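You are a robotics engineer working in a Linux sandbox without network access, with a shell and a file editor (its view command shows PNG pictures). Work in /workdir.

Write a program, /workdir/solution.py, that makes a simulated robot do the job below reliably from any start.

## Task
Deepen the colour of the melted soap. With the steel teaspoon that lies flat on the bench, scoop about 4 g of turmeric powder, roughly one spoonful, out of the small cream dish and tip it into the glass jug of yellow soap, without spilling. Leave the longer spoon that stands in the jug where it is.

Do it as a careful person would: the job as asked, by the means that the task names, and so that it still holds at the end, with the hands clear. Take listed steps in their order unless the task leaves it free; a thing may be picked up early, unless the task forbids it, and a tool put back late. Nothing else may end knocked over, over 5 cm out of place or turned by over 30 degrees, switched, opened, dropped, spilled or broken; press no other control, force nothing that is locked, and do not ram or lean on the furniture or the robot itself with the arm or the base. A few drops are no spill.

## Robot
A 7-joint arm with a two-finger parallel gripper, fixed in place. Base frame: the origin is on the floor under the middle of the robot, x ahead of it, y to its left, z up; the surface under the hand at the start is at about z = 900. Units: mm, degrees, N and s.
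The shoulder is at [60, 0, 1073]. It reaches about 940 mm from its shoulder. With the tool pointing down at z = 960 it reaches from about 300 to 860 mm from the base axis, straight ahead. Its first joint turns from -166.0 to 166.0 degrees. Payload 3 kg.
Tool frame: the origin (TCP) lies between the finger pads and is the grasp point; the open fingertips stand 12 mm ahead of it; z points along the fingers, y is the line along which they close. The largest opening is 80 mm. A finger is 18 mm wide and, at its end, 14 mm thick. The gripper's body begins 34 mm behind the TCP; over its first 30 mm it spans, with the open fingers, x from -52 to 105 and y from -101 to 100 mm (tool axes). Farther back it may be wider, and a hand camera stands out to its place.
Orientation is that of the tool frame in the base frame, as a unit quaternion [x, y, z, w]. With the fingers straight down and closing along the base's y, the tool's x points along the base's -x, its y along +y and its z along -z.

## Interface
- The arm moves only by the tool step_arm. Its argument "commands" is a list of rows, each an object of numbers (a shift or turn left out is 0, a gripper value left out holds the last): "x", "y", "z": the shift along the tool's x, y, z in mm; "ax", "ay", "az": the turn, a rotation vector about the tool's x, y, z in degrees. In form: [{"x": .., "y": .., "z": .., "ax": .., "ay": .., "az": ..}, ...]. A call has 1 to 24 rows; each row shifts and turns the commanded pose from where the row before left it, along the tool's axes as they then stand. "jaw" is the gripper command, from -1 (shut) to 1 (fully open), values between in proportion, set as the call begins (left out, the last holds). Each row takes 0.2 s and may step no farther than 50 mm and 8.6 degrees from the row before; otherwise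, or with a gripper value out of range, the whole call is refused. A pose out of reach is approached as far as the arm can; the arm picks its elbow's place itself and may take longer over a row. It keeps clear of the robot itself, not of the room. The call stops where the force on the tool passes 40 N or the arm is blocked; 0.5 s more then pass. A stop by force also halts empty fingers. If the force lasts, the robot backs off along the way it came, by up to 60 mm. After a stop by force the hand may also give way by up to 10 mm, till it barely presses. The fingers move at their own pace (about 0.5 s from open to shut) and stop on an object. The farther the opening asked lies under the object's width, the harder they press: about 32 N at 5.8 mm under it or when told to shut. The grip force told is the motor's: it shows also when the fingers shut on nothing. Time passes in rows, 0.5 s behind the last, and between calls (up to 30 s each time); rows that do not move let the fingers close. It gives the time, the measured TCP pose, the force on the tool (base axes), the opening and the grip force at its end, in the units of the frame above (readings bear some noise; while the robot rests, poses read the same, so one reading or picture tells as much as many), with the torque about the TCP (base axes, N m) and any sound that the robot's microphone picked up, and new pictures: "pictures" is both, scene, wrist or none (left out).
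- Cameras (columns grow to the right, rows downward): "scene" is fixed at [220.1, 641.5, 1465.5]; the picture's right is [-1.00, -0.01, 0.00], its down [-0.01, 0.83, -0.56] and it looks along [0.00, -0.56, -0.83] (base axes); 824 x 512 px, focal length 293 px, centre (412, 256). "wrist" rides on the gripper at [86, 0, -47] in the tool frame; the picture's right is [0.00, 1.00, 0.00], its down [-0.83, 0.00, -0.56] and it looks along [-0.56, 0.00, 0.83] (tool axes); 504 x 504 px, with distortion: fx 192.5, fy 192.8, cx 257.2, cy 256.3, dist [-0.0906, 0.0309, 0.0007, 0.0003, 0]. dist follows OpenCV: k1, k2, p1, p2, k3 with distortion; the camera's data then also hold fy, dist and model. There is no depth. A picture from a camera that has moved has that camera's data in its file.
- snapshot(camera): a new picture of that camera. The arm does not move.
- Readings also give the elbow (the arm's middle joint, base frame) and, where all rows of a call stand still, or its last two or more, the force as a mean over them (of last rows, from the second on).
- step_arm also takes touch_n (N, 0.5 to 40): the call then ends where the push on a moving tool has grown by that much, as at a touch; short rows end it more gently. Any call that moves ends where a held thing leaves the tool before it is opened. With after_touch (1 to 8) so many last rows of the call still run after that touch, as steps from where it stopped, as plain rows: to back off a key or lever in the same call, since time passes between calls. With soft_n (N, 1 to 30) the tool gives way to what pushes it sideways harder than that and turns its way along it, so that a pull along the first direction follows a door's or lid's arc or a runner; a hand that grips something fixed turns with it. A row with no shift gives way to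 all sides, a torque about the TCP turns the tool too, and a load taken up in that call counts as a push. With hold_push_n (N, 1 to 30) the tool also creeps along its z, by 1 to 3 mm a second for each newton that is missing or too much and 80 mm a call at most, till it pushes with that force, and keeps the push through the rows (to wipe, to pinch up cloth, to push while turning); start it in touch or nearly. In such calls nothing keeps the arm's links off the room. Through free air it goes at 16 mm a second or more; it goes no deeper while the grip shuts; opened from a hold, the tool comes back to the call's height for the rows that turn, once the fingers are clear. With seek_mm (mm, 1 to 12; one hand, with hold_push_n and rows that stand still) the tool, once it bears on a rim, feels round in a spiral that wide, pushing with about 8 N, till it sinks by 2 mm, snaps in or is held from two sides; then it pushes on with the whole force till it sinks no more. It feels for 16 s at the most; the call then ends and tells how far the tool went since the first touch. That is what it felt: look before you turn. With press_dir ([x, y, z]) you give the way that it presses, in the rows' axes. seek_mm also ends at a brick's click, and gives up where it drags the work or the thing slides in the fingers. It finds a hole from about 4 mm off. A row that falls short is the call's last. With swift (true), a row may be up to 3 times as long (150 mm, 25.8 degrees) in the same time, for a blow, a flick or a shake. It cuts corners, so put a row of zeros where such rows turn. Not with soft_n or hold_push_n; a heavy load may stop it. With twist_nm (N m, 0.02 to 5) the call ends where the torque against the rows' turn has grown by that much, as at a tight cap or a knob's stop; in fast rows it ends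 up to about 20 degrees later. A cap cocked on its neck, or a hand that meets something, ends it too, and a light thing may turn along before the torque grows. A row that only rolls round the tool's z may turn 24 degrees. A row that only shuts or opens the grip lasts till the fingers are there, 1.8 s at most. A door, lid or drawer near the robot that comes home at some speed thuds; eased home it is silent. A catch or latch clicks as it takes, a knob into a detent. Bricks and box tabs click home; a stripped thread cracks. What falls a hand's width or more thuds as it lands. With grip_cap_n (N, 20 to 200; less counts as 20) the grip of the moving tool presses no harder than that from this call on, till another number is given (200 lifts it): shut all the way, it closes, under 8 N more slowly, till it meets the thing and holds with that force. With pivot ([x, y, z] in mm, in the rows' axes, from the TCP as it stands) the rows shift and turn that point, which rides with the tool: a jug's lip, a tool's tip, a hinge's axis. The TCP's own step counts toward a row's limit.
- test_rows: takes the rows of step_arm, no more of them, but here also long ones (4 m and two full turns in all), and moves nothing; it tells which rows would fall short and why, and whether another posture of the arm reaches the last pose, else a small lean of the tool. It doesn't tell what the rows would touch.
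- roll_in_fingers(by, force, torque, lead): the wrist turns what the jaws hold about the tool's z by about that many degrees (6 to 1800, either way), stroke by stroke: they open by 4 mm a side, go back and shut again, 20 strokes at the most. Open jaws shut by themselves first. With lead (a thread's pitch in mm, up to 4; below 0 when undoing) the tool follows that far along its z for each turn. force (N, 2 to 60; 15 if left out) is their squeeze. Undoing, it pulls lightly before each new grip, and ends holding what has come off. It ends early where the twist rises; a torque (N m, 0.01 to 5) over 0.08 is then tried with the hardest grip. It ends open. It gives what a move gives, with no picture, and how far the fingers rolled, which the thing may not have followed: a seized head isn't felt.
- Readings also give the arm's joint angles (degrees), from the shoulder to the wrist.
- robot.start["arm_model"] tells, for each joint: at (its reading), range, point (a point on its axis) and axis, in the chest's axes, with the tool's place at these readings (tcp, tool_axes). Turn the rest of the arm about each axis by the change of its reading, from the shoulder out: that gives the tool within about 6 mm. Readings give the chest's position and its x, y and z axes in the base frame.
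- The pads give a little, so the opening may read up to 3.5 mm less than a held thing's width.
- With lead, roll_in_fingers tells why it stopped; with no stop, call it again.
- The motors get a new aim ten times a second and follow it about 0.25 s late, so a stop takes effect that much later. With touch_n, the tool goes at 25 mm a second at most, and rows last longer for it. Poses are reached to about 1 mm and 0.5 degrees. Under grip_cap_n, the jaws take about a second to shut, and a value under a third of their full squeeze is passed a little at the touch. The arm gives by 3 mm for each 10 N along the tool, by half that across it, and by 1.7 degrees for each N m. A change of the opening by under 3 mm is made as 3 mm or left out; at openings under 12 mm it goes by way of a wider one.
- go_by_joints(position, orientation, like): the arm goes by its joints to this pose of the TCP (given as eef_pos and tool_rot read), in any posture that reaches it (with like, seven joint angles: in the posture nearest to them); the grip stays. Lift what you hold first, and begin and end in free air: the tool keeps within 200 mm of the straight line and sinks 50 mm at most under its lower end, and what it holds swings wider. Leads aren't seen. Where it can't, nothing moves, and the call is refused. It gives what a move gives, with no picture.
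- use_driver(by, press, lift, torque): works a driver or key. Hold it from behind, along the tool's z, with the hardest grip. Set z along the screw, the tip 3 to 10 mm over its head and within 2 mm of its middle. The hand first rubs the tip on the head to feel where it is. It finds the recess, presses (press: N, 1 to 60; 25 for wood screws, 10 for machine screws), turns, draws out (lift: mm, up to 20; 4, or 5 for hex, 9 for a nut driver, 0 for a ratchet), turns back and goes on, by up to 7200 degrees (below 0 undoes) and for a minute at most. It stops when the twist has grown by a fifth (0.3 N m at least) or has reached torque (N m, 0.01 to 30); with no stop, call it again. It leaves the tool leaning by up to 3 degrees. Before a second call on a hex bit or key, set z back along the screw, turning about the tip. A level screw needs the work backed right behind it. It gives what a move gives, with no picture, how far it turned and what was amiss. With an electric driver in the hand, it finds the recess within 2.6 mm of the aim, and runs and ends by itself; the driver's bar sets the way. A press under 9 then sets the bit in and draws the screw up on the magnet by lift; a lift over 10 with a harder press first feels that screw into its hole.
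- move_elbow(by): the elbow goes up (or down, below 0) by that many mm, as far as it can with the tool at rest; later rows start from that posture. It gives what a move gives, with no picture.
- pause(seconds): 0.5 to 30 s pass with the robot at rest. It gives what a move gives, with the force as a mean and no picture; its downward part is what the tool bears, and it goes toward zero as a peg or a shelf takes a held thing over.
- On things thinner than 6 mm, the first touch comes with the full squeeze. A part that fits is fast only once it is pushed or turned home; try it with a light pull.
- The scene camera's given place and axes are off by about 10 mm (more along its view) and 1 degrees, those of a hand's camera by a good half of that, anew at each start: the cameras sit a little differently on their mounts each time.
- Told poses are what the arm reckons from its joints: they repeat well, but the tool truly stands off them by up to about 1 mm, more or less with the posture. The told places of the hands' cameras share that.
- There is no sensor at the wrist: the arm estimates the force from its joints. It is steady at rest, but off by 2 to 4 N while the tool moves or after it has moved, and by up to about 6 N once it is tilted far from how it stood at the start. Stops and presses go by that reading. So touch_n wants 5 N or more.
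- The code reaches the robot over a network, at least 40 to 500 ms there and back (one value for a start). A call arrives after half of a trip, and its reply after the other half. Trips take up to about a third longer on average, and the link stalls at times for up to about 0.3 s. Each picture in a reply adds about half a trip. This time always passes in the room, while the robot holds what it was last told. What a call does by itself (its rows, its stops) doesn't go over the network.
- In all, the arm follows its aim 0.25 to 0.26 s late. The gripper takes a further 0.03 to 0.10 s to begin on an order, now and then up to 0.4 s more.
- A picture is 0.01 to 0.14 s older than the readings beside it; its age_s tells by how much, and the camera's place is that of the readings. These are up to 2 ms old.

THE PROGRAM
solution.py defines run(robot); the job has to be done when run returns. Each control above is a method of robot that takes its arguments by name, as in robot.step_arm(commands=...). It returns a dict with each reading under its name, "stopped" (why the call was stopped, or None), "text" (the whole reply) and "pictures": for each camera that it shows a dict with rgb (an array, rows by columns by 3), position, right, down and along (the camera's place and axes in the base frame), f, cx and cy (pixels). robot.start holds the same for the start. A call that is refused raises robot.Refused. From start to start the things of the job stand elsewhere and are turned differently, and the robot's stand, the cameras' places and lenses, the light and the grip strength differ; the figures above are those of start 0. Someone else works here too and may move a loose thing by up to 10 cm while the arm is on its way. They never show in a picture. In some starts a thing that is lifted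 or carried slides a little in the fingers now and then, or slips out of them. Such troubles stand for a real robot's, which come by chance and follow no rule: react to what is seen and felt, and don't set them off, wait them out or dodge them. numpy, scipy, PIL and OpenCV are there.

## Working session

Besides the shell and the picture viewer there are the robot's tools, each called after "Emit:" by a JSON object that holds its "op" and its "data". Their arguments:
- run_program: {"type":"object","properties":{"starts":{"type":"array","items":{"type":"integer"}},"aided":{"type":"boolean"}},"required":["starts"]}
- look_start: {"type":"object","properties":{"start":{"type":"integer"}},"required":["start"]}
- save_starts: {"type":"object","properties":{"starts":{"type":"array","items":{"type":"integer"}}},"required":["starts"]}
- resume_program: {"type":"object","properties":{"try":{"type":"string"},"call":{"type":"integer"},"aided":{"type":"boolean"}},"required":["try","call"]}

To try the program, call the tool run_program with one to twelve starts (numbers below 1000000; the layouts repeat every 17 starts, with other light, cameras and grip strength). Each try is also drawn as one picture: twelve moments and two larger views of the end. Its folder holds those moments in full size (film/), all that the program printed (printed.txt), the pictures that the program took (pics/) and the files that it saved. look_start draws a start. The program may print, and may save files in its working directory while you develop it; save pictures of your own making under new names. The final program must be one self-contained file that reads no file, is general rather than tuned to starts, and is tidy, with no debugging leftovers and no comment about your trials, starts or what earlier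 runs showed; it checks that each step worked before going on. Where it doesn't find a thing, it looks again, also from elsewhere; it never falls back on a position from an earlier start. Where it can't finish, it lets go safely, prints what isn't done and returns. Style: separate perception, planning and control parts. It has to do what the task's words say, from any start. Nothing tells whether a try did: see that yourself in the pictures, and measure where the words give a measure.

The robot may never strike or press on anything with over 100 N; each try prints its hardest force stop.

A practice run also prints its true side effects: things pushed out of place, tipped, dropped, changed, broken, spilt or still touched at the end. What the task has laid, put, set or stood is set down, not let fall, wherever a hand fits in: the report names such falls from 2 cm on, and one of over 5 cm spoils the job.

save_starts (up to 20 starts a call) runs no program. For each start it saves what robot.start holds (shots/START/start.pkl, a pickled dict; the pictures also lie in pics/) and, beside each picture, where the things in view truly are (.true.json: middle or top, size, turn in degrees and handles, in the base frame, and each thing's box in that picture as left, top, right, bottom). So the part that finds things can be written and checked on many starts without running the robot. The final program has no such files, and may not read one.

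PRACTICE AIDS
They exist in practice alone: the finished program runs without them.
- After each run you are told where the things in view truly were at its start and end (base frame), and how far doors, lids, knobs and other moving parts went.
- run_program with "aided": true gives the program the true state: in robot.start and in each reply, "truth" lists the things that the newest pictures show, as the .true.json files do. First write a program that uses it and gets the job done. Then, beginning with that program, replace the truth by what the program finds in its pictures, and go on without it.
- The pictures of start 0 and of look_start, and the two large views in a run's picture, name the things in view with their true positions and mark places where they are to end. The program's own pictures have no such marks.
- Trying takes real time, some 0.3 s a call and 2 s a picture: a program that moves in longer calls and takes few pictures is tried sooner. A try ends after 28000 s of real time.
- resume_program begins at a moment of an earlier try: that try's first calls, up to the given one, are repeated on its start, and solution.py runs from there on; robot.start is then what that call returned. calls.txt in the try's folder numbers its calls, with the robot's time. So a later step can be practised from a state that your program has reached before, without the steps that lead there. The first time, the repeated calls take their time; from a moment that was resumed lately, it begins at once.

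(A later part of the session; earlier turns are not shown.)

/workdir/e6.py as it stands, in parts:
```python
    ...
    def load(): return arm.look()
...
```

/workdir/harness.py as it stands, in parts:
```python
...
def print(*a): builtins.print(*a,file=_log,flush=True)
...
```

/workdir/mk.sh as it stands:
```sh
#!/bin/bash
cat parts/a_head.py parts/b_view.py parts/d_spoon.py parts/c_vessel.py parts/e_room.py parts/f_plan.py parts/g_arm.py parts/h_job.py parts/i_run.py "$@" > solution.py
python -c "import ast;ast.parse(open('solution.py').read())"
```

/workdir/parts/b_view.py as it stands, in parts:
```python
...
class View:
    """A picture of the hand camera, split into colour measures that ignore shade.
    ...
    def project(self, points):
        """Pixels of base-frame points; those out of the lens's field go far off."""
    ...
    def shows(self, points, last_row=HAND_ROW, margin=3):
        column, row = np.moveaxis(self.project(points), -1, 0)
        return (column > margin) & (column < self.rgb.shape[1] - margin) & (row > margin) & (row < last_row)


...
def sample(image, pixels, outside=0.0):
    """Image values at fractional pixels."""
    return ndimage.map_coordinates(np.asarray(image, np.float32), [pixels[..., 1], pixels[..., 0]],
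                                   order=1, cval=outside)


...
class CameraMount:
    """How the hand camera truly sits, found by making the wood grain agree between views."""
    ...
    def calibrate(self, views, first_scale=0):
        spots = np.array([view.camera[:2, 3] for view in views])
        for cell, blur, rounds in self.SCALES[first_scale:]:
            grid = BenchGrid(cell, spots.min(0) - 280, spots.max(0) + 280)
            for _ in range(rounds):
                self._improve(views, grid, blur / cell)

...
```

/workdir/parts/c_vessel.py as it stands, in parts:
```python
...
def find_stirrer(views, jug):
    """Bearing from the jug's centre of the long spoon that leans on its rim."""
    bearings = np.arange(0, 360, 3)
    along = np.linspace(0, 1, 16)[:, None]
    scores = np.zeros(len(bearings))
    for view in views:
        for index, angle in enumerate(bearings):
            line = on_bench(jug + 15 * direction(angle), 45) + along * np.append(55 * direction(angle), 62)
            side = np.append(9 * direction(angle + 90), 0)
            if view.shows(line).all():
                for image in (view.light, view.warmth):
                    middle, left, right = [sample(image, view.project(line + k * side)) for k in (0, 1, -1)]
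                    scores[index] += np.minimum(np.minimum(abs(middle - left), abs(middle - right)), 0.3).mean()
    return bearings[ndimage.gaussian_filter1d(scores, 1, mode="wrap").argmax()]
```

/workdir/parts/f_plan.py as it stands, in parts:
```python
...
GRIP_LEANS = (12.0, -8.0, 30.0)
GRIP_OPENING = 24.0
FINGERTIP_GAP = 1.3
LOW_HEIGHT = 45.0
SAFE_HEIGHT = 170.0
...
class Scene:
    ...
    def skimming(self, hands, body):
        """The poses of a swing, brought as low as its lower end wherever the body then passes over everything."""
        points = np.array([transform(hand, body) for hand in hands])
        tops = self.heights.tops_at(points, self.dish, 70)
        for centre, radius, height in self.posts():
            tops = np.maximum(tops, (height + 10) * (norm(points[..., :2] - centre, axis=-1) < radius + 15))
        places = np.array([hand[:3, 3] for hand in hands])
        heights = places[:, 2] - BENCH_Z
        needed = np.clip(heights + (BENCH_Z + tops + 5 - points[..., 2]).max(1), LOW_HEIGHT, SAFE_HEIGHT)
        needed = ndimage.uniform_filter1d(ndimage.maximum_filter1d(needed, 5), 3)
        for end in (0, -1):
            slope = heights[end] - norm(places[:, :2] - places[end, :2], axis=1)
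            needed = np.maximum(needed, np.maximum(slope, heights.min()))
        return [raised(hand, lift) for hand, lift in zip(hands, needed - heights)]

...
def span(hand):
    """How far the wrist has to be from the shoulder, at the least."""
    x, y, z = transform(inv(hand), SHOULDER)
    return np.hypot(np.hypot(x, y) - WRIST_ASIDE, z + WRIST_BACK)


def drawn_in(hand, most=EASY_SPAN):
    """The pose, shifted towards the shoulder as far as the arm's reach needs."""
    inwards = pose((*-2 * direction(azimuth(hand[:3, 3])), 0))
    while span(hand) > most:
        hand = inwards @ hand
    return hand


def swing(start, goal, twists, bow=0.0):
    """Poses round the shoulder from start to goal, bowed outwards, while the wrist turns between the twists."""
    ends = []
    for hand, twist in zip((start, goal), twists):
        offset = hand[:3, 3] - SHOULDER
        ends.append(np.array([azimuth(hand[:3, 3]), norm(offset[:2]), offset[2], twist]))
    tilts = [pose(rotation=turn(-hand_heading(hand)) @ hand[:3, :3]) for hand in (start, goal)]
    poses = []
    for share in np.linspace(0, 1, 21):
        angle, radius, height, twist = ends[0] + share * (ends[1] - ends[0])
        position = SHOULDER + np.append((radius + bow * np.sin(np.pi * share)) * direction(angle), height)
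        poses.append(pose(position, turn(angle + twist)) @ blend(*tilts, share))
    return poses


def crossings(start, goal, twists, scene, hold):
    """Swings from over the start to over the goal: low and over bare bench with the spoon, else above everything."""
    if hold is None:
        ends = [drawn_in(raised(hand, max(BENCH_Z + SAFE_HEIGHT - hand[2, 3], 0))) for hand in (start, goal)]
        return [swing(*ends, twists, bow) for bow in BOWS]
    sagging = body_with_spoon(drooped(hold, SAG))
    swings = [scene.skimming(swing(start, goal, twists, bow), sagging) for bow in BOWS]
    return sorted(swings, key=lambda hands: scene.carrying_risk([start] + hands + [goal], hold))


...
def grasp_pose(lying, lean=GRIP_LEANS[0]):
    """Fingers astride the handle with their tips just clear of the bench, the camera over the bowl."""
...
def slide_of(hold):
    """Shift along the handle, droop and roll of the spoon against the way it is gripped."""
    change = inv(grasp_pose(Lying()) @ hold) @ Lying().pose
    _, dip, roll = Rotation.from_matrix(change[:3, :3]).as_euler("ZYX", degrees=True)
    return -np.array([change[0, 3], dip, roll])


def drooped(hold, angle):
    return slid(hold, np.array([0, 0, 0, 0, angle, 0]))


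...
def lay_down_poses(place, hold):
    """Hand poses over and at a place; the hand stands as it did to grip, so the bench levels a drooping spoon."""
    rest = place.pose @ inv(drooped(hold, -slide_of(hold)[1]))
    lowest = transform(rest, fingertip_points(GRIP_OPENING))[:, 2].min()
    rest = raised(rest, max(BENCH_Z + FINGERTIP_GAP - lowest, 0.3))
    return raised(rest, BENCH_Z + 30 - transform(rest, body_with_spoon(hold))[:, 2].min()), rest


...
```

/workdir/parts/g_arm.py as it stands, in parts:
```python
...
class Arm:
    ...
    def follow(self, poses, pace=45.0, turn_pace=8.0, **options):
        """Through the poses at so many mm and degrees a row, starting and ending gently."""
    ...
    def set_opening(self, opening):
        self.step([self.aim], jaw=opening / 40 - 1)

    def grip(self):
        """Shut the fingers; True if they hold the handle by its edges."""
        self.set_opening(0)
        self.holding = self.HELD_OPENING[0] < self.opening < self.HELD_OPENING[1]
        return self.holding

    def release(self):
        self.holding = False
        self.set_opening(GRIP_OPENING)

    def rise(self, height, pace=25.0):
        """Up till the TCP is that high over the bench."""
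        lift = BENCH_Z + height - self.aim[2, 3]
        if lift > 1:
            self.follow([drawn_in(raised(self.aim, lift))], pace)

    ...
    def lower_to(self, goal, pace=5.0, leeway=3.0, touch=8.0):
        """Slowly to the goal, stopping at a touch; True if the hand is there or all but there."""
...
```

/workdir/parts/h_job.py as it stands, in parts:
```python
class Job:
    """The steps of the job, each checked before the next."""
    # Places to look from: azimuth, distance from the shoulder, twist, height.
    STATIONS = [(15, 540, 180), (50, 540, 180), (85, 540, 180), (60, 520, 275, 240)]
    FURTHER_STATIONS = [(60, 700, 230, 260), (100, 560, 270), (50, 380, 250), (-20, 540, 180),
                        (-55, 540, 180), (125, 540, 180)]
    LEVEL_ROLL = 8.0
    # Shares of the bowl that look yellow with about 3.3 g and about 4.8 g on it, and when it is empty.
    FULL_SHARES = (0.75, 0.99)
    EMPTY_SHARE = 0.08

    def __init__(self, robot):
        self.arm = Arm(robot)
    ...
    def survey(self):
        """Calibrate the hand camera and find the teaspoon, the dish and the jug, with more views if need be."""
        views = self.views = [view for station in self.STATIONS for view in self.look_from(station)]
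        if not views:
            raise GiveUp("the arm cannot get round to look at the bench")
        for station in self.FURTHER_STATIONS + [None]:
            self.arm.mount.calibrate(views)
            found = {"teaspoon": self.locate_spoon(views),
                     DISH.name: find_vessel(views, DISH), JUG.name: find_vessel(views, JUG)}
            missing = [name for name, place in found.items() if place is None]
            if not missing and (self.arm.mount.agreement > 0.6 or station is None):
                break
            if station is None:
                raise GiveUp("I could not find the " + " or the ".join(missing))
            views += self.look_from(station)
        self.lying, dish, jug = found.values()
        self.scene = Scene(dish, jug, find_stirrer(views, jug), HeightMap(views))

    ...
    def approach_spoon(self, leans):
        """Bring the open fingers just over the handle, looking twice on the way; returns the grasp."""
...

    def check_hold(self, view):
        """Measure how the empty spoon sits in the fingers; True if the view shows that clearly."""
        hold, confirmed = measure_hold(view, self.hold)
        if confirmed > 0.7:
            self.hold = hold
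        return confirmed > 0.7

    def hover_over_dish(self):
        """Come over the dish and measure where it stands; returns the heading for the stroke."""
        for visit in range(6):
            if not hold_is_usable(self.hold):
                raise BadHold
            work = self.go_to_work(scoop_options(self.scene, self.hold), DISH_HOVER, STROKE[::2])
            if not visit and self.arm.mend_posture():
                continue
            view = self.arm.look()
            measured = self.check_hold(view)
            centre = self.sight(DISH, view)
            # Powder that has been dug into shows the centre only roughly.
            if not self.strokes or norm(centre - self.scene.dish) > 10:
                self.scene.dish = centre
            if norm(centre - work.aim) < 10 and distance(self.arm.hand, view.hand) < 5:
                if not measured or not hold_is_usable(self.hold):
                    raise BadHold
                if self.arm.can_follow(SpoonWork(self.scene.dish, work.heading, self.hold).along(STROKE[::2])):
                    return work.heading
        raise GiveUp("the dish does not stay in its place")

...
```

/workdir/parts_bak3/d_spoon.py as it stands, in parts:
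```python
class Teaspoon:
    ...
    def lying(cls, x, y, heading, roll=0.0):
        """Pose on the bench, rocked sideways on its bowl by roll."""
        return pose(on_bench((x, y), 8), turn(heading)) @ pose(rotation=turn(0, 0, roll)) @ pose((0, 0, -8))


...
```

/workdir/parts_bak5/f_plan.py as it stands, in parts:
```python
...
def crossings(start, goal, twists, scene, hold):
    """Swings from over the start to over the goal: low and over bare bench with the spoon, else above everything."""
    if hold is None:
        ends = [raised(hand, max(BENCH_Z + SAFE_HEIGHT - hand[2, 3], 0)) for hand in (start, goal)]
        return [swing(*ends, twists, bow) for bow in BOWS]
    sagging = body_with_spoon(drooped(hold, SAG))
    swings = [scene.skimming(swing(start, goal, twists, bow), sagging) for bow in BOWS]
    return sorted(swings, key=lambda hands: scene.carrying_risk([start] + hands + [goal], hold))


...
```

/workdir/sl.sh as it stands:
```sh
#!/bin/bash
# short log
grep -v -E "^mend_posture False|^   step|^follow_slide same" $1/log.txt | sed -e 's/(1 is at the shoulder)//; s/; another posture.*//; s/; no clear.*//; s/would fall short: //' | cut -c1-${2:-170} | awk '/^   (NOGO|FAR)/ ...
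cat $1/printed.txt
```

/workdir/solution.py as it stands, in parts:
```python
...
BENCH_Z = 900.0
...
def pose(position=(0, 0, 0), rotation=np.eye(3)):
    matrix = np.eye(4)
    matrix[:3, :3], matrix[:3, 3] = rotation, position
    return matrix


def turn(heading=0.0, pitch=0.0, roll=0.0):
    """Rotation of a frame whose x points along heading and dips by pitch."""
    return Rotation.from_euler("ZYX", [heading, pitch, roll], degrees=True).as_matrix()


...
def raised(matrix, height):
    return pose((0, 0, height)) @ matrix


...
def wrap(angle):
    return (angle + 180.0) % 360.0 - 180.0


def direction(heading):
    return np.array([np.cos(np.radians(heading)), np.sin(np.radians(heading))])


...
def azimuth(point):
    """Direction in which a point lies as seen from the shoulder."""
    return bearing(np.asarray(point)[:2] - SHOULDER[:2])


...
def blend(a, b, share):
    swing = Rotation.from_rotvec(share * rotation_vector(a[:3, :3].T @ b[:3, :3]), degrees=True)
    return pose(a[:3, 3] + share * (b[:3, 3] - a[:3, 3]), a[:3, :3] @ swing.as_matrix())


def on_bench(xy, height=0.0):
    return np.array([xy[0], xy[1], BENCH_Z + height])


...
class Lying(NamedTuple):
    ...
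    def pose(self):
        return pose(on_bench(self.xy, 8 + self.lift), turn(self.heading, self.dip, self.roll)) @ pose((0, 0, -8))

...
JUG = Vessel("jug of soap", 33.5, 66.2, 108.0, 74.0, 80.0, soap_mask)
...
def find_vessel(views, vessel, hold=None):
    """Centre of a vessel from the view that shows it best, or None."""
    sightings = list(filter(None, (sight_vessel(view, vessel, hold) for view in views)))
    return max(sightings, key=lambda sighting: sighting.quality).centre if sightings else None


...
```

View /workdir/v/a.png

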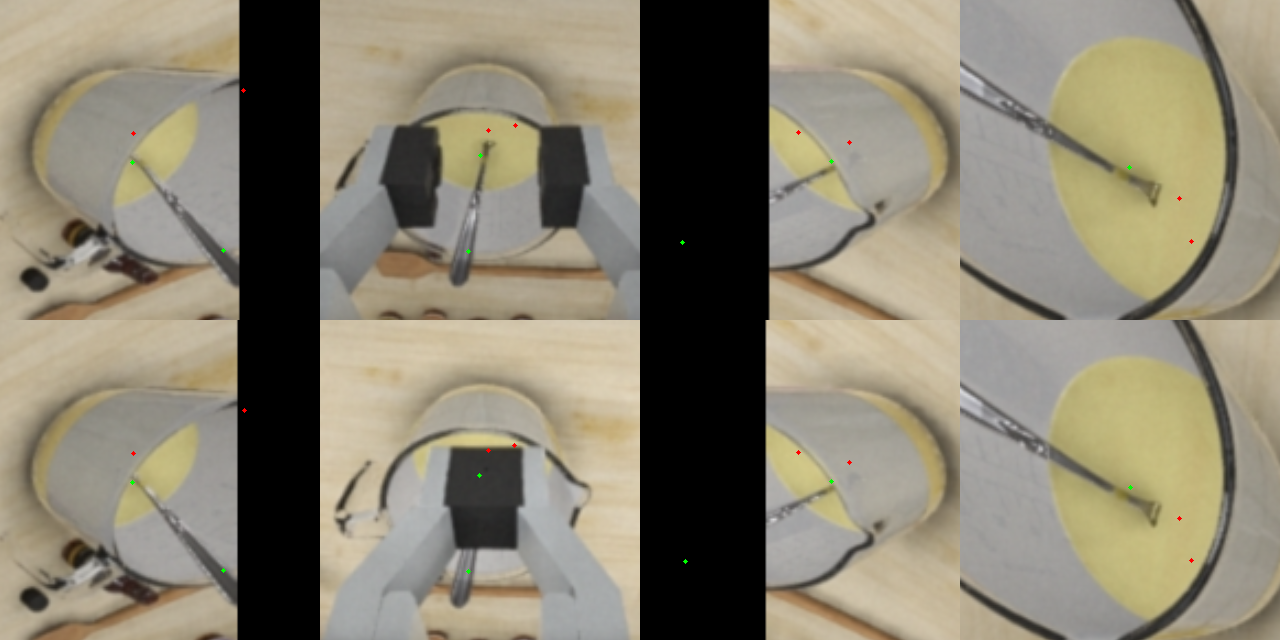

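```bash
cd /workdir && sed -n '/def shows/,/^    def \|^class /p' parts/b_view.py; grep -n "_ROW" parts/b_view.py | head; cat > t41.py <<'EOF'
import json, glob, sys, pickle
from PIL import Image
from multiprocessing import Pool
exec(open('solution.py').read().split('import pickle, builtins')[0])
cv2.setNumThreads(1)
np.set_printoptions(precision=2, suppress=True, linewidth=200)
def scores_of(views, jug, partial):
    bearings = np.arange(0, 360, 3); along = np.linspace(0, 1, 16)[:, None]; scores = np.zeros(len(bearings))
    for view in views:
      for index, angle in enumerate(bearings):
        line = on_bench(jug + 15 * direction(angle), 45) + along * np.append(55 * direction(angle), 62)
        side = np.append(9 * direction(angle + 90), 0)
        seen = view.shows(line)
        if partial: line = line[seen]
        if seen.all() or (partial and seen.any()):
            for image in (view.light, view.warmth):
                middle, left, right = [sample(image, view.project(line + k * side)) for k in (0, 1, -1)]
                scores[index] += np.minimum(np.minimum(abs(middle - left), abs(middle - right)), 0.3).sum() / 16
    s = ndimage.gaussian_filter1d(scores, 1, mode='wrap'); b = bearings[s.argmax()]
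    return b, s.max(), s[np.abs(wrap(bearings - b)) > 25].max()
def one(d):
    mount=CameraMount(); views=[]
    for f in sorted(glob.glob(d+'/pics/*_wrist.json'))[1:5]:
        pic=json.load(open(f)); pic['rgb']=np.array(Image.open(f[:-4]+'png').convert('RGB')); views.append(View(pic,np.eye(4),mount))
    mount.calibrate(views); jug=find_vessel(views,JUG)
    if jug is None: return f'{d} no jug'
    return f"{int(d.split('start')[1])%17:2d} {d[5:]:15s} old %3d %.2f/%.2f"%scores_of(views,jug,False)+"  new %3d %.2f/%.2f"%scores_of(views,jug,True)
ds=sorted(glob.glob('runs/03[346]_*')+glob.glob('runs/04[06]_*'),key=lambda d:int(d.split('start')[1])%17)
with Pool(4) as p: print('\n'.join(p.map(one,ds)))
EOF
OMP_NUM_THREADS=1 python t41.py
```

```text
    def shows(self, points, last_row=HAND_ROW, margin=3):
        column, row = np.moveaxis(self.project(points), -1, 0)
        return (column > margin) & (column < self.rgb.shape[1] - margin) & (row > margin) & (row < last_row)


def smooth(image, sigma):
    return cv2.GaussianBlur(np.asarray(image, np.float32), (0, 0), sigma)


def sample(image, pixels, outside=0.0):
    """Image values at fractional pixels."""
    return ndimage.map_coordinates(np.asarray(image, np.float32), [pixels[..., 1], pixels[..., 0]],
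                                   order=1, cval=outside)


class BenchGrid:
14:    FINGER_ROW = 296
15:    HAND_ROW = 392
28:        woody = bright & (np.abs(warmth - mount.wood_warmth(warmth[:self.FINGER_ROW][bright[:self.FINGER_ROW]])) < 0.08)
70:    def shows(self, points, last_row=HAND_ROW, margin=3):
99:    def from_above(self, view, images, height=0.0, last_row=View.HAND_ROW):
159:        warmth, valid = grid.from_above(view, [view.warmth, bare], last_row=View.FINGER_ROW)
 0 033_start221    old  42 0.50/0.13  new  45 0.60/0.16
 0 040_start1020   old  42 0.48/0.09  new  42 0.51/0.16
 0 046_start1054   old  42 0.48/0.13  new  45 0.59/0.16
 1 033_start222    old  42 0.49/0.13  new  45 0.60/0.18
 1 040_start1021   old  42 0.48/0.18  new  45 0.70/0.18
 1 046_start1055   old  42 0.44/0.13  new  42 0.54/0.17
 2 033_start223    old  45 0.45/0.10  new  45 0.57/0.13
 2 046_start1056   old  45 0.44/0.13  new  45 0.60/0.14
 2 040_start1022   old  42 0.42/0.12  new  45 0.57/0.15
 3 033_start224    old  39 0.60/0.19  new  42 0.96/0.20
 3 040_start1023   old  45 0.81/0.22  new  45 0.96/0.23
 4 033_start225    old  42 0.42/0.17  new  45 0.63/0.19
 4 040_start1024   old  45 0.44/0.16  new  45 0.62/0.17
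 5 033_start226    old  45 0.19/0.11  new  45 0.64/0.17
 5 046_start1059   old  39 0.29/0.11  new  45 0.65/0.16
 5 040_start1025   old  45 0.18/0.11  new  45 0.62/0.15
 6 036_start1009   old  42 0.43/0.16  new  45 0.64/0.16
 6 033_start227    old  42 0.41/0.16  new  45 0.63/0.17
 7 033_start228    old  45 0.42/0.14  new  45 0.67/0.16
 7 036_start1010   old  45 0.68/0.16  new  45 0.76/0.22
 8 036_start1011   old 357 0.24/0.05  new 357 0.24/0.05
 8 033_start229    old 357 0.25/0.06  new 357 0.25/0.06
 8 046_start1062   old 357 0.24/0.06  new 357 0.24/0.06
 8 040_start1045   old 357 0.25/0.07  new 357 0.25/0.07
 9 034_start230    old  42 0.40/0.17  new  45 0.68/0.19
 9 036_start1012   old  42 0.43/0.17  new  45 0.66/0.19
10 034_start231    old  42 0.72/0.15  new  45 0.88/0.18
10 036_start1013   old  42 0.72/0.18  new  45 0.92/0.19
11 036_start1014   old  42 0.46/0.12  new  45 0.61/0.15
11 034_start232    old  45 0.41/0.16  new  45 0.65/0.19
12 036_start1015   old  42 0.45/0.12  new  45 0.58/0.15
12 034_start233    old  42 0.46/0.11  new  42 0.49/0.16
13 034_start234    old  42 0.49/0.10  new  42 0.50/0.13
13 036_start1016   old  42 0.48/0.09  new  45 0.56/0.14
13 040_start1050   old  42 0.49/0.09  new  42 0.52/0.15
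14 036_start1017   old  45 0.17/0.10  new  45 0.51/0.15
14 034_start235    old  45 0.18/0.10  new  45 0.55/0.16
14 046_start1068   old  42 0.34/0.11  new  45 0.67/0.17
14 040_start1034   old  45 0.16/0.12  new  45 0.63/0.17
15 034_start236    old  45 0.72/0.17  new  45 0.76/0.19
15 036_start1018   old  45 0.71/0.17  new  45 0.72/0.22
16 034_start237    old  45 0.38/0.10  new  45 0.50/0.13
16 040_start1019   old  42 0.40/0.10  new  45 0.49/0.13
```

```bash
cd /workdir && cat runs/03[3-9]*/log.txt runs/04[1-8]*/log.txt | awk '/^  look/{tag=$3} /^measure_hold/{q=$NF; sub("q","",q); a[tag]=a[tag]" "q} END{for(t in a) print t, a[t]}' | python -c "
import sys
for l in sys.stdin:
    t,*q=l.split(); print(t,len(q),sorted(map(float,q))[:22])"
```

```text
run 5 [0.6, 0.72, 0.82, 0.98, 0.98]
tipout 47 [0.49, 0.52, 0.54, 0.54, 0.56, 0.57, 0.57, 0.57, 0.58, 0.58, 0.58, 0.58, 0.6, 0.62, 0.62, 0.62, 0.62, 0.63, 0.63, 0.63, 0.65, 0.65]
hoveroverdish 45 [0.83, 0.85, 0.87, 0.89, 0.9, 0.9, 0.91, 0.92, 0.93, 0.93, 0.93, 0.93, 0.94, 0.94, 0.94, 0.94, 0.94, 0.96, 0.96, 0.96, 0.96, 0.96]
laydown 33 [0.74, 0.76, 0.83, 0.84, 0.84, 0.84, 0.89, 0.89, 0.89, 0.91, 0.93, 0.94, 0.94, 0.94, 0.94, 0.94, 0.96, 0.96, 0.96, 0.96, 0.96, 0.96]
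```

```bash
cd /workdir && cp solution.py /tmp/old_solution.py && python - <<'EOF'
p='parts/c_vessel.py'; s=open(p).read()
old=s[s.index("            if view.shows(line).all():"):s.index("    return bearings[ndimage")]
new='''            line = line[view.shows(line)]
            for image in (view.light, view.warmth) if len(line) else ():
                middle, left, right = [sample(image, view.project(line + k * side)) for k in (0, 1, -1)]
                scores[index] += np.minimum(np.minimum(abs(middle - left), abs(middle - right)), 0.3).sum()
'''
new='''            seen = view.shows(line)
            for image in (view.light, view.warmth):
                middle, left, right = [sample(image, view.project(line + k * side)) for k in (0, 1, -1)]
                scores[index] += np.minimum(np.minimum(abs(middle - left), abs(middle - right)), 0.3)[seen].sum()
'''
s=s.replace(old,new); open(p,'w').write(s)

p='parts/f_plan.py'; s=open(p).read()
s=s.replace('''    inwards = pose((*-2 * direction(azimuth(hand[:3, 3])), 0))
    while span(hand) > most:
        hand = inwards @ hand
    return hand
''','''    inwards = -np.append(direction(azimuth(hand[:3, 3])), 0)
    while (excess := span(hand) - most) > 0:
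        hand = pose((excess + 0.5) * inwards) @ hand
    return hand
''')
s=s.replace("        return [raised(hand, lift) for hand, lift in zip(hands, needed - heights)]",
            "        return [drawn_in(raised(hand, lift)) for hand, lift in zip(hands, needed - heights)]")
s=s.replace("        poses.append(pose(position, turn(angle + twist)) @ blend(*tilts, share))",
            "        poses.append(drawn_in(pose(position, turn(angle + twist)) @ blend(*tilts, share)))")
s=s.replace("ends = [drawn_in(raised(hand, max(BENCH_Z + SAFE_HEIGHT - hand[2, 3], 0))) for hand in (start, goal)]",
            "ends = [raised(hand, max(BENCH_Z + SAFE_HEIGHT - hand[2, 3], 0)) for hand in (start, goal)]")
old=s[s.index("    rest = place.pose @ inv(drooped("):s.index("    return raised(rest, BENCH_Z + 30")]
s=s.replace(old,"    rest = pose((*-slide_of(hold)[0] * direction(place.heading), 0.3)) @ grasp_pose(place)\n")
open(p,'w').write(s)

p='parts/h_job.py'; s=open(p).read()
s=s.replace("(60, 700, 230, 260)","(60, 685, 230, 260)")
s=s.replace('''    def check_hold(self, view):''','''    def check_hold(self, view, least_confirmed=0.8):''')
s=s.replace("        if confirmed > 0.7:\n            self.hold = hold\n        return confirmed > 0.7","        if confirmed > least_confirmed:\n            self.hold = hold\n        return confirmed > least_confirmed")
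s=s.replace("measured = self.check_hold(view)","measured = self.check_hold(view, 0.7)")
s=s.replace('''        views = self.views = [view for station in self.STATIONS''','''        self.arm.set_opening(WIDEST_OPENING)
        views = self.views = [view for station in self.STATIONS''')
open(p,'w').write(s)
p='parts/f_plan.py'; s=open(p).read()
s=s.replace("GRIP_OPENING = 24.0\n","GRIP_OPENING, WIDEST_OPENING = 24.0, 80.0\n")
open(p,'w').write(s)
p='parts/g_arm.py'; s=open(p).read()
s=s.replace("jaw=opening / 40 - 1","jaw=2 * opening / WIDEST_OPENING - 1")
open(p,'w').write(s)
EOF
./mk.sh && python - <<'EOF'
import numpy as np, time, glob
np.set_printoptions(precision=1, suppress=True)
new={}; exec(open('/workdir/solution.py').read(), new)
old={}; exec(open('/tmp/old_solution.py').read().split('import pickle, builtins')[0], old)
for vals in ([0,0,0,0,0,0],[-8,0,0,0,0,0],[-8,0,0,0,20,0],[6,0,0,0,-20,0],[0,0,0,0,0,15]):
    out=[]
    for m in (old,new):
        L=m['Lying']; h=m['slid'](m['inv'](m['grasp_pose'](L()))@L().pose, np.array(vals,float))
        o,r=m['lay_down_poses'](L(100,500,40),h); out.append((o[:3,3],r[:3,3]))
    print(vals,out)
EOF
sed -i 's/^def scores_of(views, jug, partial):/def scores_of(views, jug, partial):\n    if partial: return find_stirrer(views, jug), 0, 0/' t41.py && sed -i "s/glob.glob('runs\/03\[346\]_\*')+glob.glob('runs\/04\[06\]_\*')/glob.glob('runs\/03[34]_*')/" t41.py && OMP_NUM_THREADS=1 python t41.py | awk '{printf "%s:%s ", $1, $7}'
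```

```text
[0, 0, 0, 0, 0, 0] [(array([ 82. , 484.9, 944.9]), array([ 82. , 484.9, 915.2])), (array([ 82. , 484.9, 944.9]), array([ 82. , 484.9, 915.2]))]
[-8, 0, 0, 0, 0, 0] [(array([ 88.2, 490.1, 944.9]), array([ 88.2, 490.1, 915.2])), (array([ 88.2, 490.1, 944.9]), array([ 88.2, 490.1, 915.2]))]
[-8, 0, 0, 0, 20, 0] [(array([ 88.1, 490. , 976.3]), array([ 88.1, 490. , 916.8])), (array([ 88.3, 490.2, 976.3]), array([ 88.3, 490.2, 915.2]))]
[6, 0, 0, 0, -20, 0] [(array([ 77.1, 480.8, 960.3]), array([ 77.1, 480.8, 916.1])), (array([ 75. , 479. , 960.3]), array([ 75. , 479. , 915.2]))]
[0, 0, 0, 0, 0, 15] [(array([ 80.6, 486.6, 947.8]), array([ 80.6, 486.6, 921.2])), (array([ 82. , 484.9, 948.4]), array([ 82. , 484.9, 915.2]))]
0:45 1:45 2:45 3:42 4:45 5:45 6:45 7:45 8:357 9:45 10:45 11:45 12:42 13:42 14:45 15:45 16:45 
```

```bash
cd /workdir && cat > e13.py <<'EOF'

_run = run
def run(robot):
    job = Job(robot); job.survey()
    lean = -8.0 if direction(job.lying.heading) @ direction(azimuth(job.lying.xy)) < 0 else 12.0
    for _ in range(3):
        try:
            grasp = job.approach_spoon([lean])
            job.arm.release(); job.arm.lower_to(grasp); job.arm.grip()
            far = pose((*95 * direction(azimuth(grasp[:3, 3]) + 10), 0.3)) @ grasp
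            job.arm.follow([raised(grasp, 8), raised(far, 8)], 20); job.arm.lower_to(far)
        except Dropped: pass
        job.arm.release(); job.arm.rise(200)
        break
    L('==== moved out')
    robot.start.update(job.arm.reading)
    _run(robot)
EOF
cat dbg.py e13.py > /tmp/x.py && ./mk.sh /tmp/x.py
```

```text
(no output)
```

Emit:
{"op": "run_program", "data": {"starts": [252,257,260], "aided": true}}

```text
start 252: the program ran to its end; ended at 228 s after 160 calls; force stops 0; side effects: none; picture: runs/049_start252/film.png
truly, at the start (base frame, mm): teaspoon middle [52.0, 692.0, 907.0], turned -78.0 degrees; small dish middle [329.0, 709.0, 916.0], turned 79.0 degrees; glass measuring jug middle [558.0, 532.0, 954.0], turned 152.0 degrees; stirring spoon middle [567.0, 566.0, 965.0], turned -147.0 degrees
truly, at the end (base frame, mm): teaspoon middle [50.0, 688.0, 907.0], turned -63.0 degrees; small dish middle [329.0, 709.0, 916.0], turned 79.0 degrees; glass measuring jug middle [558.0, 532.0, 954.0], turned 152.0 degrees; kitchen scale tare button middle [208.0, 745.0, 919.0], slid to -0.0 (shut 0.0, open 2.0); kitchen scale middle [229.0, 845.0, 909.0], turned -45.0 degrees; microwave time dial middle [64.0, 1014.0, 1046.0], turned to 0.0 degrees (shut 0.0, open 330.0); microwave start button middle [86.0, 1005.0, 946.0], slid to -0.0 (shut 0.0, open 2.0); microwave stop button middle [55.0, 1036.0, 946.0], slid to -0.0 (shut 0.0, open 2.0)
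truly, parts that move: kitchen scale tare button slides from 0 (shut) to 2 (open) mm: -0 at the start, -0 to -0 on the way, -0 at the end; microwave time dial turns from 0 (shut) to 330 (open) degrees: 0 at the start, 0 to 0 on the way, 0 at the end; microwave start button slides from 0 (shut) to 2 (open) mm: -0 at the start, -0 to -0 on the way, -0 at the end; microwave stop button slides from 0 (shut) to 2 (open) mm: -0 at the start, -0 to -0 on the way, -0 at the end; microwave door turns from 0 (shut) to 100 (open) degrees: 0 at the start, 0 to 0 on the way, 0 at the end; spray button slides from 0 (shut) to 6 (open) mm: -0 at the start, -0 to -0 on the way, -0 at the end

start 257: the program ran to its end; ended at 258 s after 147 calls; force stops 0; side effects: none; picture: runs/049_start257/film.png
truly, at the start (base frame, mm): teaspoon middle [76.0, 714.0, 907.0], turned 83.0 degrees; small dish middle [335.0, 670.0, 916.0], turned 138.0 degrees; glass measuring jug middle [593.0, 496.0, 954.0], turned 152.0 degrees; stirring spoon middle [602.0, 531.0, 965.0], turned -147.0 degrees; kitchen scale tare button middle [243.0, 710.0, 919.0], slid to -0.0 (shut 0.0, open 2.0); lemongrass oil bottle middle [680.0, 556.0, 939.0], turned -35.0 degrees
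truly, at the end (base frame, mm): teaspoon middle [28.0, 795.0, 907.0], turned 80.0 degrees; small dish middle [335.0, 670.0, 916.0], turned 138.0 degrees; glass measuring jug middle [593.0, 496.0, 954.0], turned 152.0 degrees; microwave start button middle [121.0, 970.0, 946.0], slid to -0.0 (shut 0.0, open 2.0); kitchen scale tare button middle [243.0, 710.0, 919.0], slid to -0.0 (shut 0.0, open 2.0); kitchen scale middle [265.0, 810.0, 909.0], turned -45.0 degrees
truly, parts that move: kitchen scale tare button slides from 0 (shut) to 2 (open) mm: -0 at the start, -0 to -0 on the way, -0 at the end; microwave time dial turns from 0 (shut) to 330 (open) degrees: 0 at the start, 0 to 0 on the way, 0 at the end; microwave start button slides from 0 (shut) to 2 (open) mm: -0 at the start, -0 to -0 on the way, -0 at the end; microwave stop button slides from 0 (shut) to 2 (open) mm: -0 at the start, -0 to -0 on the way, -0 at the end; microwave door turns from 0 (shut) to 100 (open) degrees: 0 at the start, 0 to 0 on the way, 0 at the end

start 260: the program ran to its end; ended at 127 s after 85 calls; force stops 0; side effects: none; picture: runs/049_start260/film.png
truly, at the start (base frame, mm): teaspoon middle [124.0, 517.0, 907.0], turned -132.0 degrees; small dish middle [365.0, 711.0, 916.0], turned -154.0 degrees; glass measuring jug middle [558.0, 532.0, 954.0], turned 152.0 degrees; kitchen scale tare button middle [208.0, 745.0, 919.0], slid to -0.0 (shut 0.0, open 2.0); kitchen scale middle [229.0, 845.0, 909.0], turned -45.0 degrees
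truly, at the end (base frame, mm): teaspoon middle [122.0, 612.0, 907.0], turned -133.0 degrees; small dish middle [365.0, 711.0, 916.0], turned -154.0 degrees; glass measuring jug middle [558.0, 532.0, 954.0], turned 152.0 degrees; kitchen scale tare button middle [208.0, 745.0, 919.0], slid to -0.0 (shut 0.0, open 2.0); kitchen scale middle [229.0, 845.0, 909.0], turned -45.0 degrees; microwave time dial middle [64.0, 1014.0, 1046.0], turned to 0.0 degrees (shut 0.0, open 330.0); microwave start button middle [86.0, 1005.0, 946.0], slid to -0.0 (shut 0.0, open 2.0); microwave stop button middle [55.0, 1036.0, 946.0], slid to -0.0 (shut 0.0, open 2.0)
truly, parts that move: kitchen scale tare button slides from 0 (shut) to 2 (open) mm: -0 at the start, -0 to -0 on the way, -0 at the end; microwave start button slides from 0 (shut) to 2 (open) mm: -0 at the start, -0 to -0 on the way, -0 at the end; microwave time dial turns from 0 (shut) to 330 (open) degrees: 0 at the start, 0 to 0 on the way, 0 at the end; microwave stop button slides from 0 (shut) to 2 (open) mm: -0 at the start, -0 to -0 on the way, -0 at the end
```

```bash
cd /workdir && for d in runs/049_*; do echo "## $d"; ./sl.sh $d 150 | sed -n '/==== moved/,$p' | grep -v lookfrom | sed -e "s/ ('small.*//" -e 's/ mount .*//'; done
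```

```text
## runs/049_start252
==== moved out
   SHORT t45.6 n23 [ 581.6  139.8 1200. ] err [-2.5 -1.   3.3] o 80.1 F [0.4, 1.2, 2.2] j [ 30.   6. -16.  89.]   -1.0] elbow: [169.9, 37.1, 1378.0] j
survey spoon [ 32.7 787.8 281.8  -8.3] dish [328.  710.5] jug [540.6 541.3] stir 45
   FAR 275->190 [507, 567, 629, 688, 706, 706, 774, 771, 706]
   ... 8 refusals
  look 10 approachspoon ('teasp', [32.0, 787.0, 907.0], -78.0, 0)
  look 11 approachspoon ('teasp', [32.0, 787.0, 907.0], -78.0, 0)
approach_spoon True [ 31.2 787.8 282.4  -1.4]
grip True 6.6
pick_up None
scoop RAISED BadHold()
   FAR 190->190 [706, 705, 687, 703, 706, 706, 780, 775, 771, 706]
   ... 40 refusals
  look 12 laydown ('teasp', [44.0, 691.0, 960.0], -33.0, 20)
measure_hold tip [-6.9 -0.6 31.8] ypr [ -0.5 -20.   -2.5] q0.87
lay_down None
  look 13 search ('teasp', [48.0, 690.0, 907.0], -33.0, 5)
search [ 46.7 691.2 326.7   1.9  -0.   -0. ]
spoon_is_home True
  look 14 approachspoon ('teasp', [48.0, 690.0, 907.0], -33.0, 5)
  look 15 approachspoon ('teasp', [48.0, 690.0, 907.0], -33.0, 5)
approach_spoon True [ 46.6 690.4 326.8   2.3]
grip True 6.3
pick_up None
   SHORT t105.4 n10 [252.4 731.7 979.9] err [-135.6  -55.1    4.5] o 0.0 F [-1.2, 3.0, 0.9] j [77. 31. 14. 87.]  stopped in row 4: the held thing left
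go_to_work RAISED Dropped()
scoop RAISED Dropped()
  look 16 search ('teasp', [76.0, 682.0, 907.0], -32.0, 13)
search [ 74.5 683.1 327.9 -14.5  -0.   -0. ]
spoon_is_home False
  look 17 approachspoon ('teasp', [76.0, 682.0, 907.0], -32.0, 13)
  look 18 approachspoon ('teasp', [76.0, 682.0, 907.0], -32.0, 13)
approach_spoon True [ 74.8 682.8 327.8 -15.6]
level_spoon None
  look 19 approachspoon ('teasp', [75.0, 680.0, 907.0], -32.0, 5)
  look 20 approachspoon ('teasp', [75.0, 680.0, 907.0], -32.0, 5)
approach_spoon True [ 73.8 681.  327.9   2.1]
grip True 6.3
pick_up None
go_to_work twist 275 of [275, 285, 75, 295, 85, 305]
  look 21 hoveroverdish ('teasp', [276.0, 725.0, 971.0], -15.0, 5)
measure_hold tip [-0.4  0.6  1.5] ypr [ 0.3 -2.4  2.7] q0.82
sight [329.1 709.6]
  look 22 stroke ('teasp', [272.0, 725.0, 994.0], -15.0, 58)
  look 23 stroke ('teasp', [284.0, 723.0, 952.0], -16.0, 4)
powder_share 0.91
scoop None
go_to_work twist 265 of [265, 275, 95, 85, 255, 105]
  look 24 hoveroverjug ('teasp', [485.0, 561.0, 1047.0], -46.0, 4)
sight [540.6 542. ]
  look 25 tipout ('teasp', [481.0, 566.0, 1046.0], -47.0, 3)
measure_hold tip [-6.5 -0.4 -2.4] ypr [-0.2 -0.2  3.8] q0.61
powder_share 0.02
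pour None
   FAR 258->190 [677, 615, 567, 602, 681, 706, 775, 771, 771, 706]
   ... 24 refusals
   SHORT t180.6 n16 [ 37.8 710.1 949.2] err [-0.5 -0.8  0.3] o 0.0 F [-1.4, 1.5, 1.7] j [84. 44. 13. 70.]  stopped in row 16: the held thing left the 
lay_down RAISED Dropped()
  look 26 search ('teasp', [38.0, 696.0, 907.0], -63.0, 18)
search [ 36.  697.9 296.8  16.8   0.    0. ]
spoon_is_home False
  look 27 approachspoon ('teasp', [38.0, 696.0, 907.0], -63.0, 18)
  look 28 approachspoon ('teasp', [38.0, 696.0, 907.0], -63.0, 18)
approach_spoon True [ 36.1 697.4 296.6  15.5]
level_spoon None
  look 29 approachspoon ('teasp', [40.0, 697.0, 907.0], -63.0, 0)
  look 30 approachspoon ('teasp', [40.0, 697.0, 907.0], -63.0, 0)
approach_spoon True [ 38.6 698.5 296.8  -2. ]
grip True 6.3
pick_up None
   FAR 204->190 [686, 705, 706, 706, 706, 706, 774, 771, 771, 706]
   ... 24 refusals
  look 31 laydown ('teasp', [50.0, 687.0, 937.0], -63.0, 0)
measure_hold tip [ 0.1 -0.5  1.2] ypr [-0.1 -0.8 -2.7] q0.96
lay_down None
  look 32 search ('teasp', [50.0, 688.0, 907.0], -63.0, 0)
search [ 48.6 689.1 297.1  -2.1  -0.   -0. ]
spoon_is_home True
## runs/049_start257
==== moved out
survey spoon [ 15.8 860.8  79.8 -14.5] dish [335.1 668. ] jug [576.2 503.1] stir 45
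   FAR 275->346 [507, 542, 582, 628, 679, 706, 713, 711, 706]
   ... 16 refusals
  look 13 approachspoon ('teasp', [16.0, 865.0, 907.0], 80.0, 13)
  look 14 approachspoon ('teasp', [16.0, 865.0, 907.0], 80.0, 13)
approach_spoon True [ 15.7 863.4  80.1 -14.5]
   SHORT t102.6 n6 [  5.9 807.3 942. ] err [1.  7.8 0.9] o 23.7 F [0.3, 0.0, 1.5] j [87. 60. 15. 48.]   67.5, -160.8] elbow: [56.1, 313.1, 1165.0] joi
level_spoon None
   FAR 346->347 [706, 706, 706, 706, 706, 706, 716, 714, 706]
   ... 16 refusals
  look 15 approachspoon ('teasp', [16.0, 865.0, 907.0], 80.0, 13)
  look 16 approachspoon ('teasp', [16.0, 865.0, 907.0], 80.0, 13)
approach_spoon True [ 15.8 863.3  80.2 -13.4]
   SHORT t116.1 n6 [  6.1 807.1 942. ] err [2.2 7.9 1.1] o 23.7 F [0.5, 0.6, 1.7] j [86. 59. 16. 49.]   161.0] elbow: [57.0, 313.0, 1168.0] joints all
level_spoon None
   FAR 347->347 [706, 706, 706, 706, 706, 706, 715, 713, 706]
   ... 16 refusals
  look 17 approachspoon ('teasp', [16.0, 865.0, 907.0], 80.0, 13)
  look 18 approachspoon ('teasp', [16.0, 865.0, 907.0], 80.0, 13)
approach_spoon True [ 15.6 863.2  80.1 -14.7]
grip True 6.2
pick_up None
scoop RAISED BadHold()
   FAR 347->347 [675, 686, 698, 706, 706, 706, 720, 715, 713, 706]
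   ... 24 refusals
  look 19 laydown ('teasp', [28.0, 796.0, 958.0], 77.0, 23)
measure_hold tip [ -3.9  -3.9 -30.8] ypr [ -3.2  17.9 -15.3] q0.97
   SHORT t141.3 n14 [ 23.9 771.8 915.2] err [-0.7  0.6  4.6] o 1.6 F [-0.2, -1.1, 8.9] j [82. 45. 14. 79.] in [21.9  3.6 14.9]  157.3] elbow: [75.9, 2
   SHORT t146.3 n6 [  23.2  772.4 1020. ] err [ 1.3  0.3 -3.9] o 23.7 F [0.6, -1.2, -0.3] j [81. 39. 17. 74.]   56.9, -159.1] elbow: [76.0, 260.9, 126
lay_down None
  look 20 search ('teasp', [37.0, 794.0, 907.0], 55.0, 18)
search [ 38.1 793.4  55.   11.1   0.   -0. ]
spoon_is_home False
  look 21 approachspoon ('teasp', [37.0, 794.0, 907.0], 55.0, 18)
  look 22 approachspoon ('teasp', [37.0, 794.0, 907.0], 55.0, 18)
approach_spoon True [ 37.8 793.1  55.   11.8]
level_spoon None
  look 23 approachspoon ('teasp', [36.0, 796.0, 907.0], 55.0, 0)
  look 24 approachspoon ('teasp', [36.0, 796.0, 907.0], 55.0, 0)
approach_spoon True [ 36.  794.4  55.3  -1.8]
grip True 6.4
pick_up None
go_to_work twist 85 of [85, 95, 75, 105, 315, 325]
  look 25 hoveroverdish ('teasp', [382.0, 642.0, 971.0], 152.0, 0)
measure_hold tip [-0.2  0.2  1.3] ypr [-0.6 -0.8 -2.4] q0.93
  look 26 sight ('teasp', [405.0, 686.0, 1041.0], 152.0, 0)
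sight [334.8 668.4]
  look 27 stroke ('teasp', [387.0, 642.0, 993.0], 152.0, 55)
  look 28 stroke ('teasp', [376.0, 648.0, 950.0], 153.0, 6)
powder_share 0.89
scoop None
go_to_work twist 265 of [265, 275, 255, 245, 95, 285]
  look 29 hoveroverjug ('teasp', [522.0, 524.0, 1046.0], -51.0, 6)
sight [576.5 504.3]
  look 30 tipout ('teasp', [523.0, 526.0, 1046.0], -51.0, 6)
measure_hold tip [ 1.6 -1.5  3.7] ypr [-1.2 -4.1 -2.7] q0.53
powder_share 0.00
pour None
   FAR 259->347 [654, 547, 461, 501, 598, 706, 715, 714, 713, 706]
   ... 24 refusals
  look 31 laydown ('teasp', [29.0, 798.0, 939.0], 79.0, 1)
measure_hold tip [ 0.1 -0.7  1.7] ypr [-0.2 -1.2 -2.5] q0.96
lay_down None
  look 32 search ('teasp', [28.0, 795.0, 907.0], 80.0, 0)
search [ 28.6 793.8  79.4  -3.3  -0.   -0. ]
spoon_is_home True
## runs/049_start260
==== moved out
survey spoon [122.2 612.6 227.8   2.4] dish [365.6 711.1] jug [542.2 540.9] stir 45
  look 10 approachspoon ('teasp', [121.0, 612.0, 907.0], -133.0, 0)
  look 11 approachspoon ('teasp', [121.0, 612.0, 907.0], -133.0, 0)
approach_spoon True [121.9 612.4 227.5  -1.8]
grip True 6.6
pick_up None
go_to_work twist 275 of [275, 265, 285, 295, 255, 305]
  look 12 hoveroverdish ('teasp', [315.0, 727.0, 971.0], -19.0, 0)
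measure_hold tip [ 1.5 -1.4  0.6] ypr [-0.6 -0.4 -1.5] q0.93
sight [366.6 710.5]
  look 13 stroke ('teasp', [309.0, 730.0, 994.0], -18.0, 56)
  look 14 stroke ('teasp', [321.0, 726.0, 949.0], -18.0, 6)
powder_share 0.81
scoop None
go_to_work twist 265 of [265, 275, 255, 95, 85, 285]
  look 15 hoveroverjug ('teasp', [486.0, 562.0, 1045.0], -46.0, 6)
sight [541.6 540.8]
  look 16 tipout ('teasp', [485.0, 562.0, 1046.0], -46.0, 6)
measure_hold tip [ 2.5 -0.5 -5.2] ypr [-0.6  9.9 -3.5] q0.61
powder_share 0.00
pour None
  look 17 laydown ('teasp', [122.0, 614.0, 938.0], -133.0, 1)
measure_hold tip [ 0.5 -0.6 -0.9] ypr [-0.7  0.4 -1.6] q0.97
lay_down None
  look 18 search ('teasp', [122.0, 612.0, 907.0], -133.0, 0)
search [123.1 612.7 226.8  -3.8  -0.   -0. ]
spoon_is_home True
```

```bash
cd /workdir && ./mk.sh && md5sum solution.py && awk 'length>120' solution.py | wc -l && (python -m pyflakes solution.py 2>/dev/null || true) && rm -rf parts_bak5 && cp -r parts parts_bak5
```

```text
c9769027faf8ed5eccded4468ad3d928  solution.py
0
```

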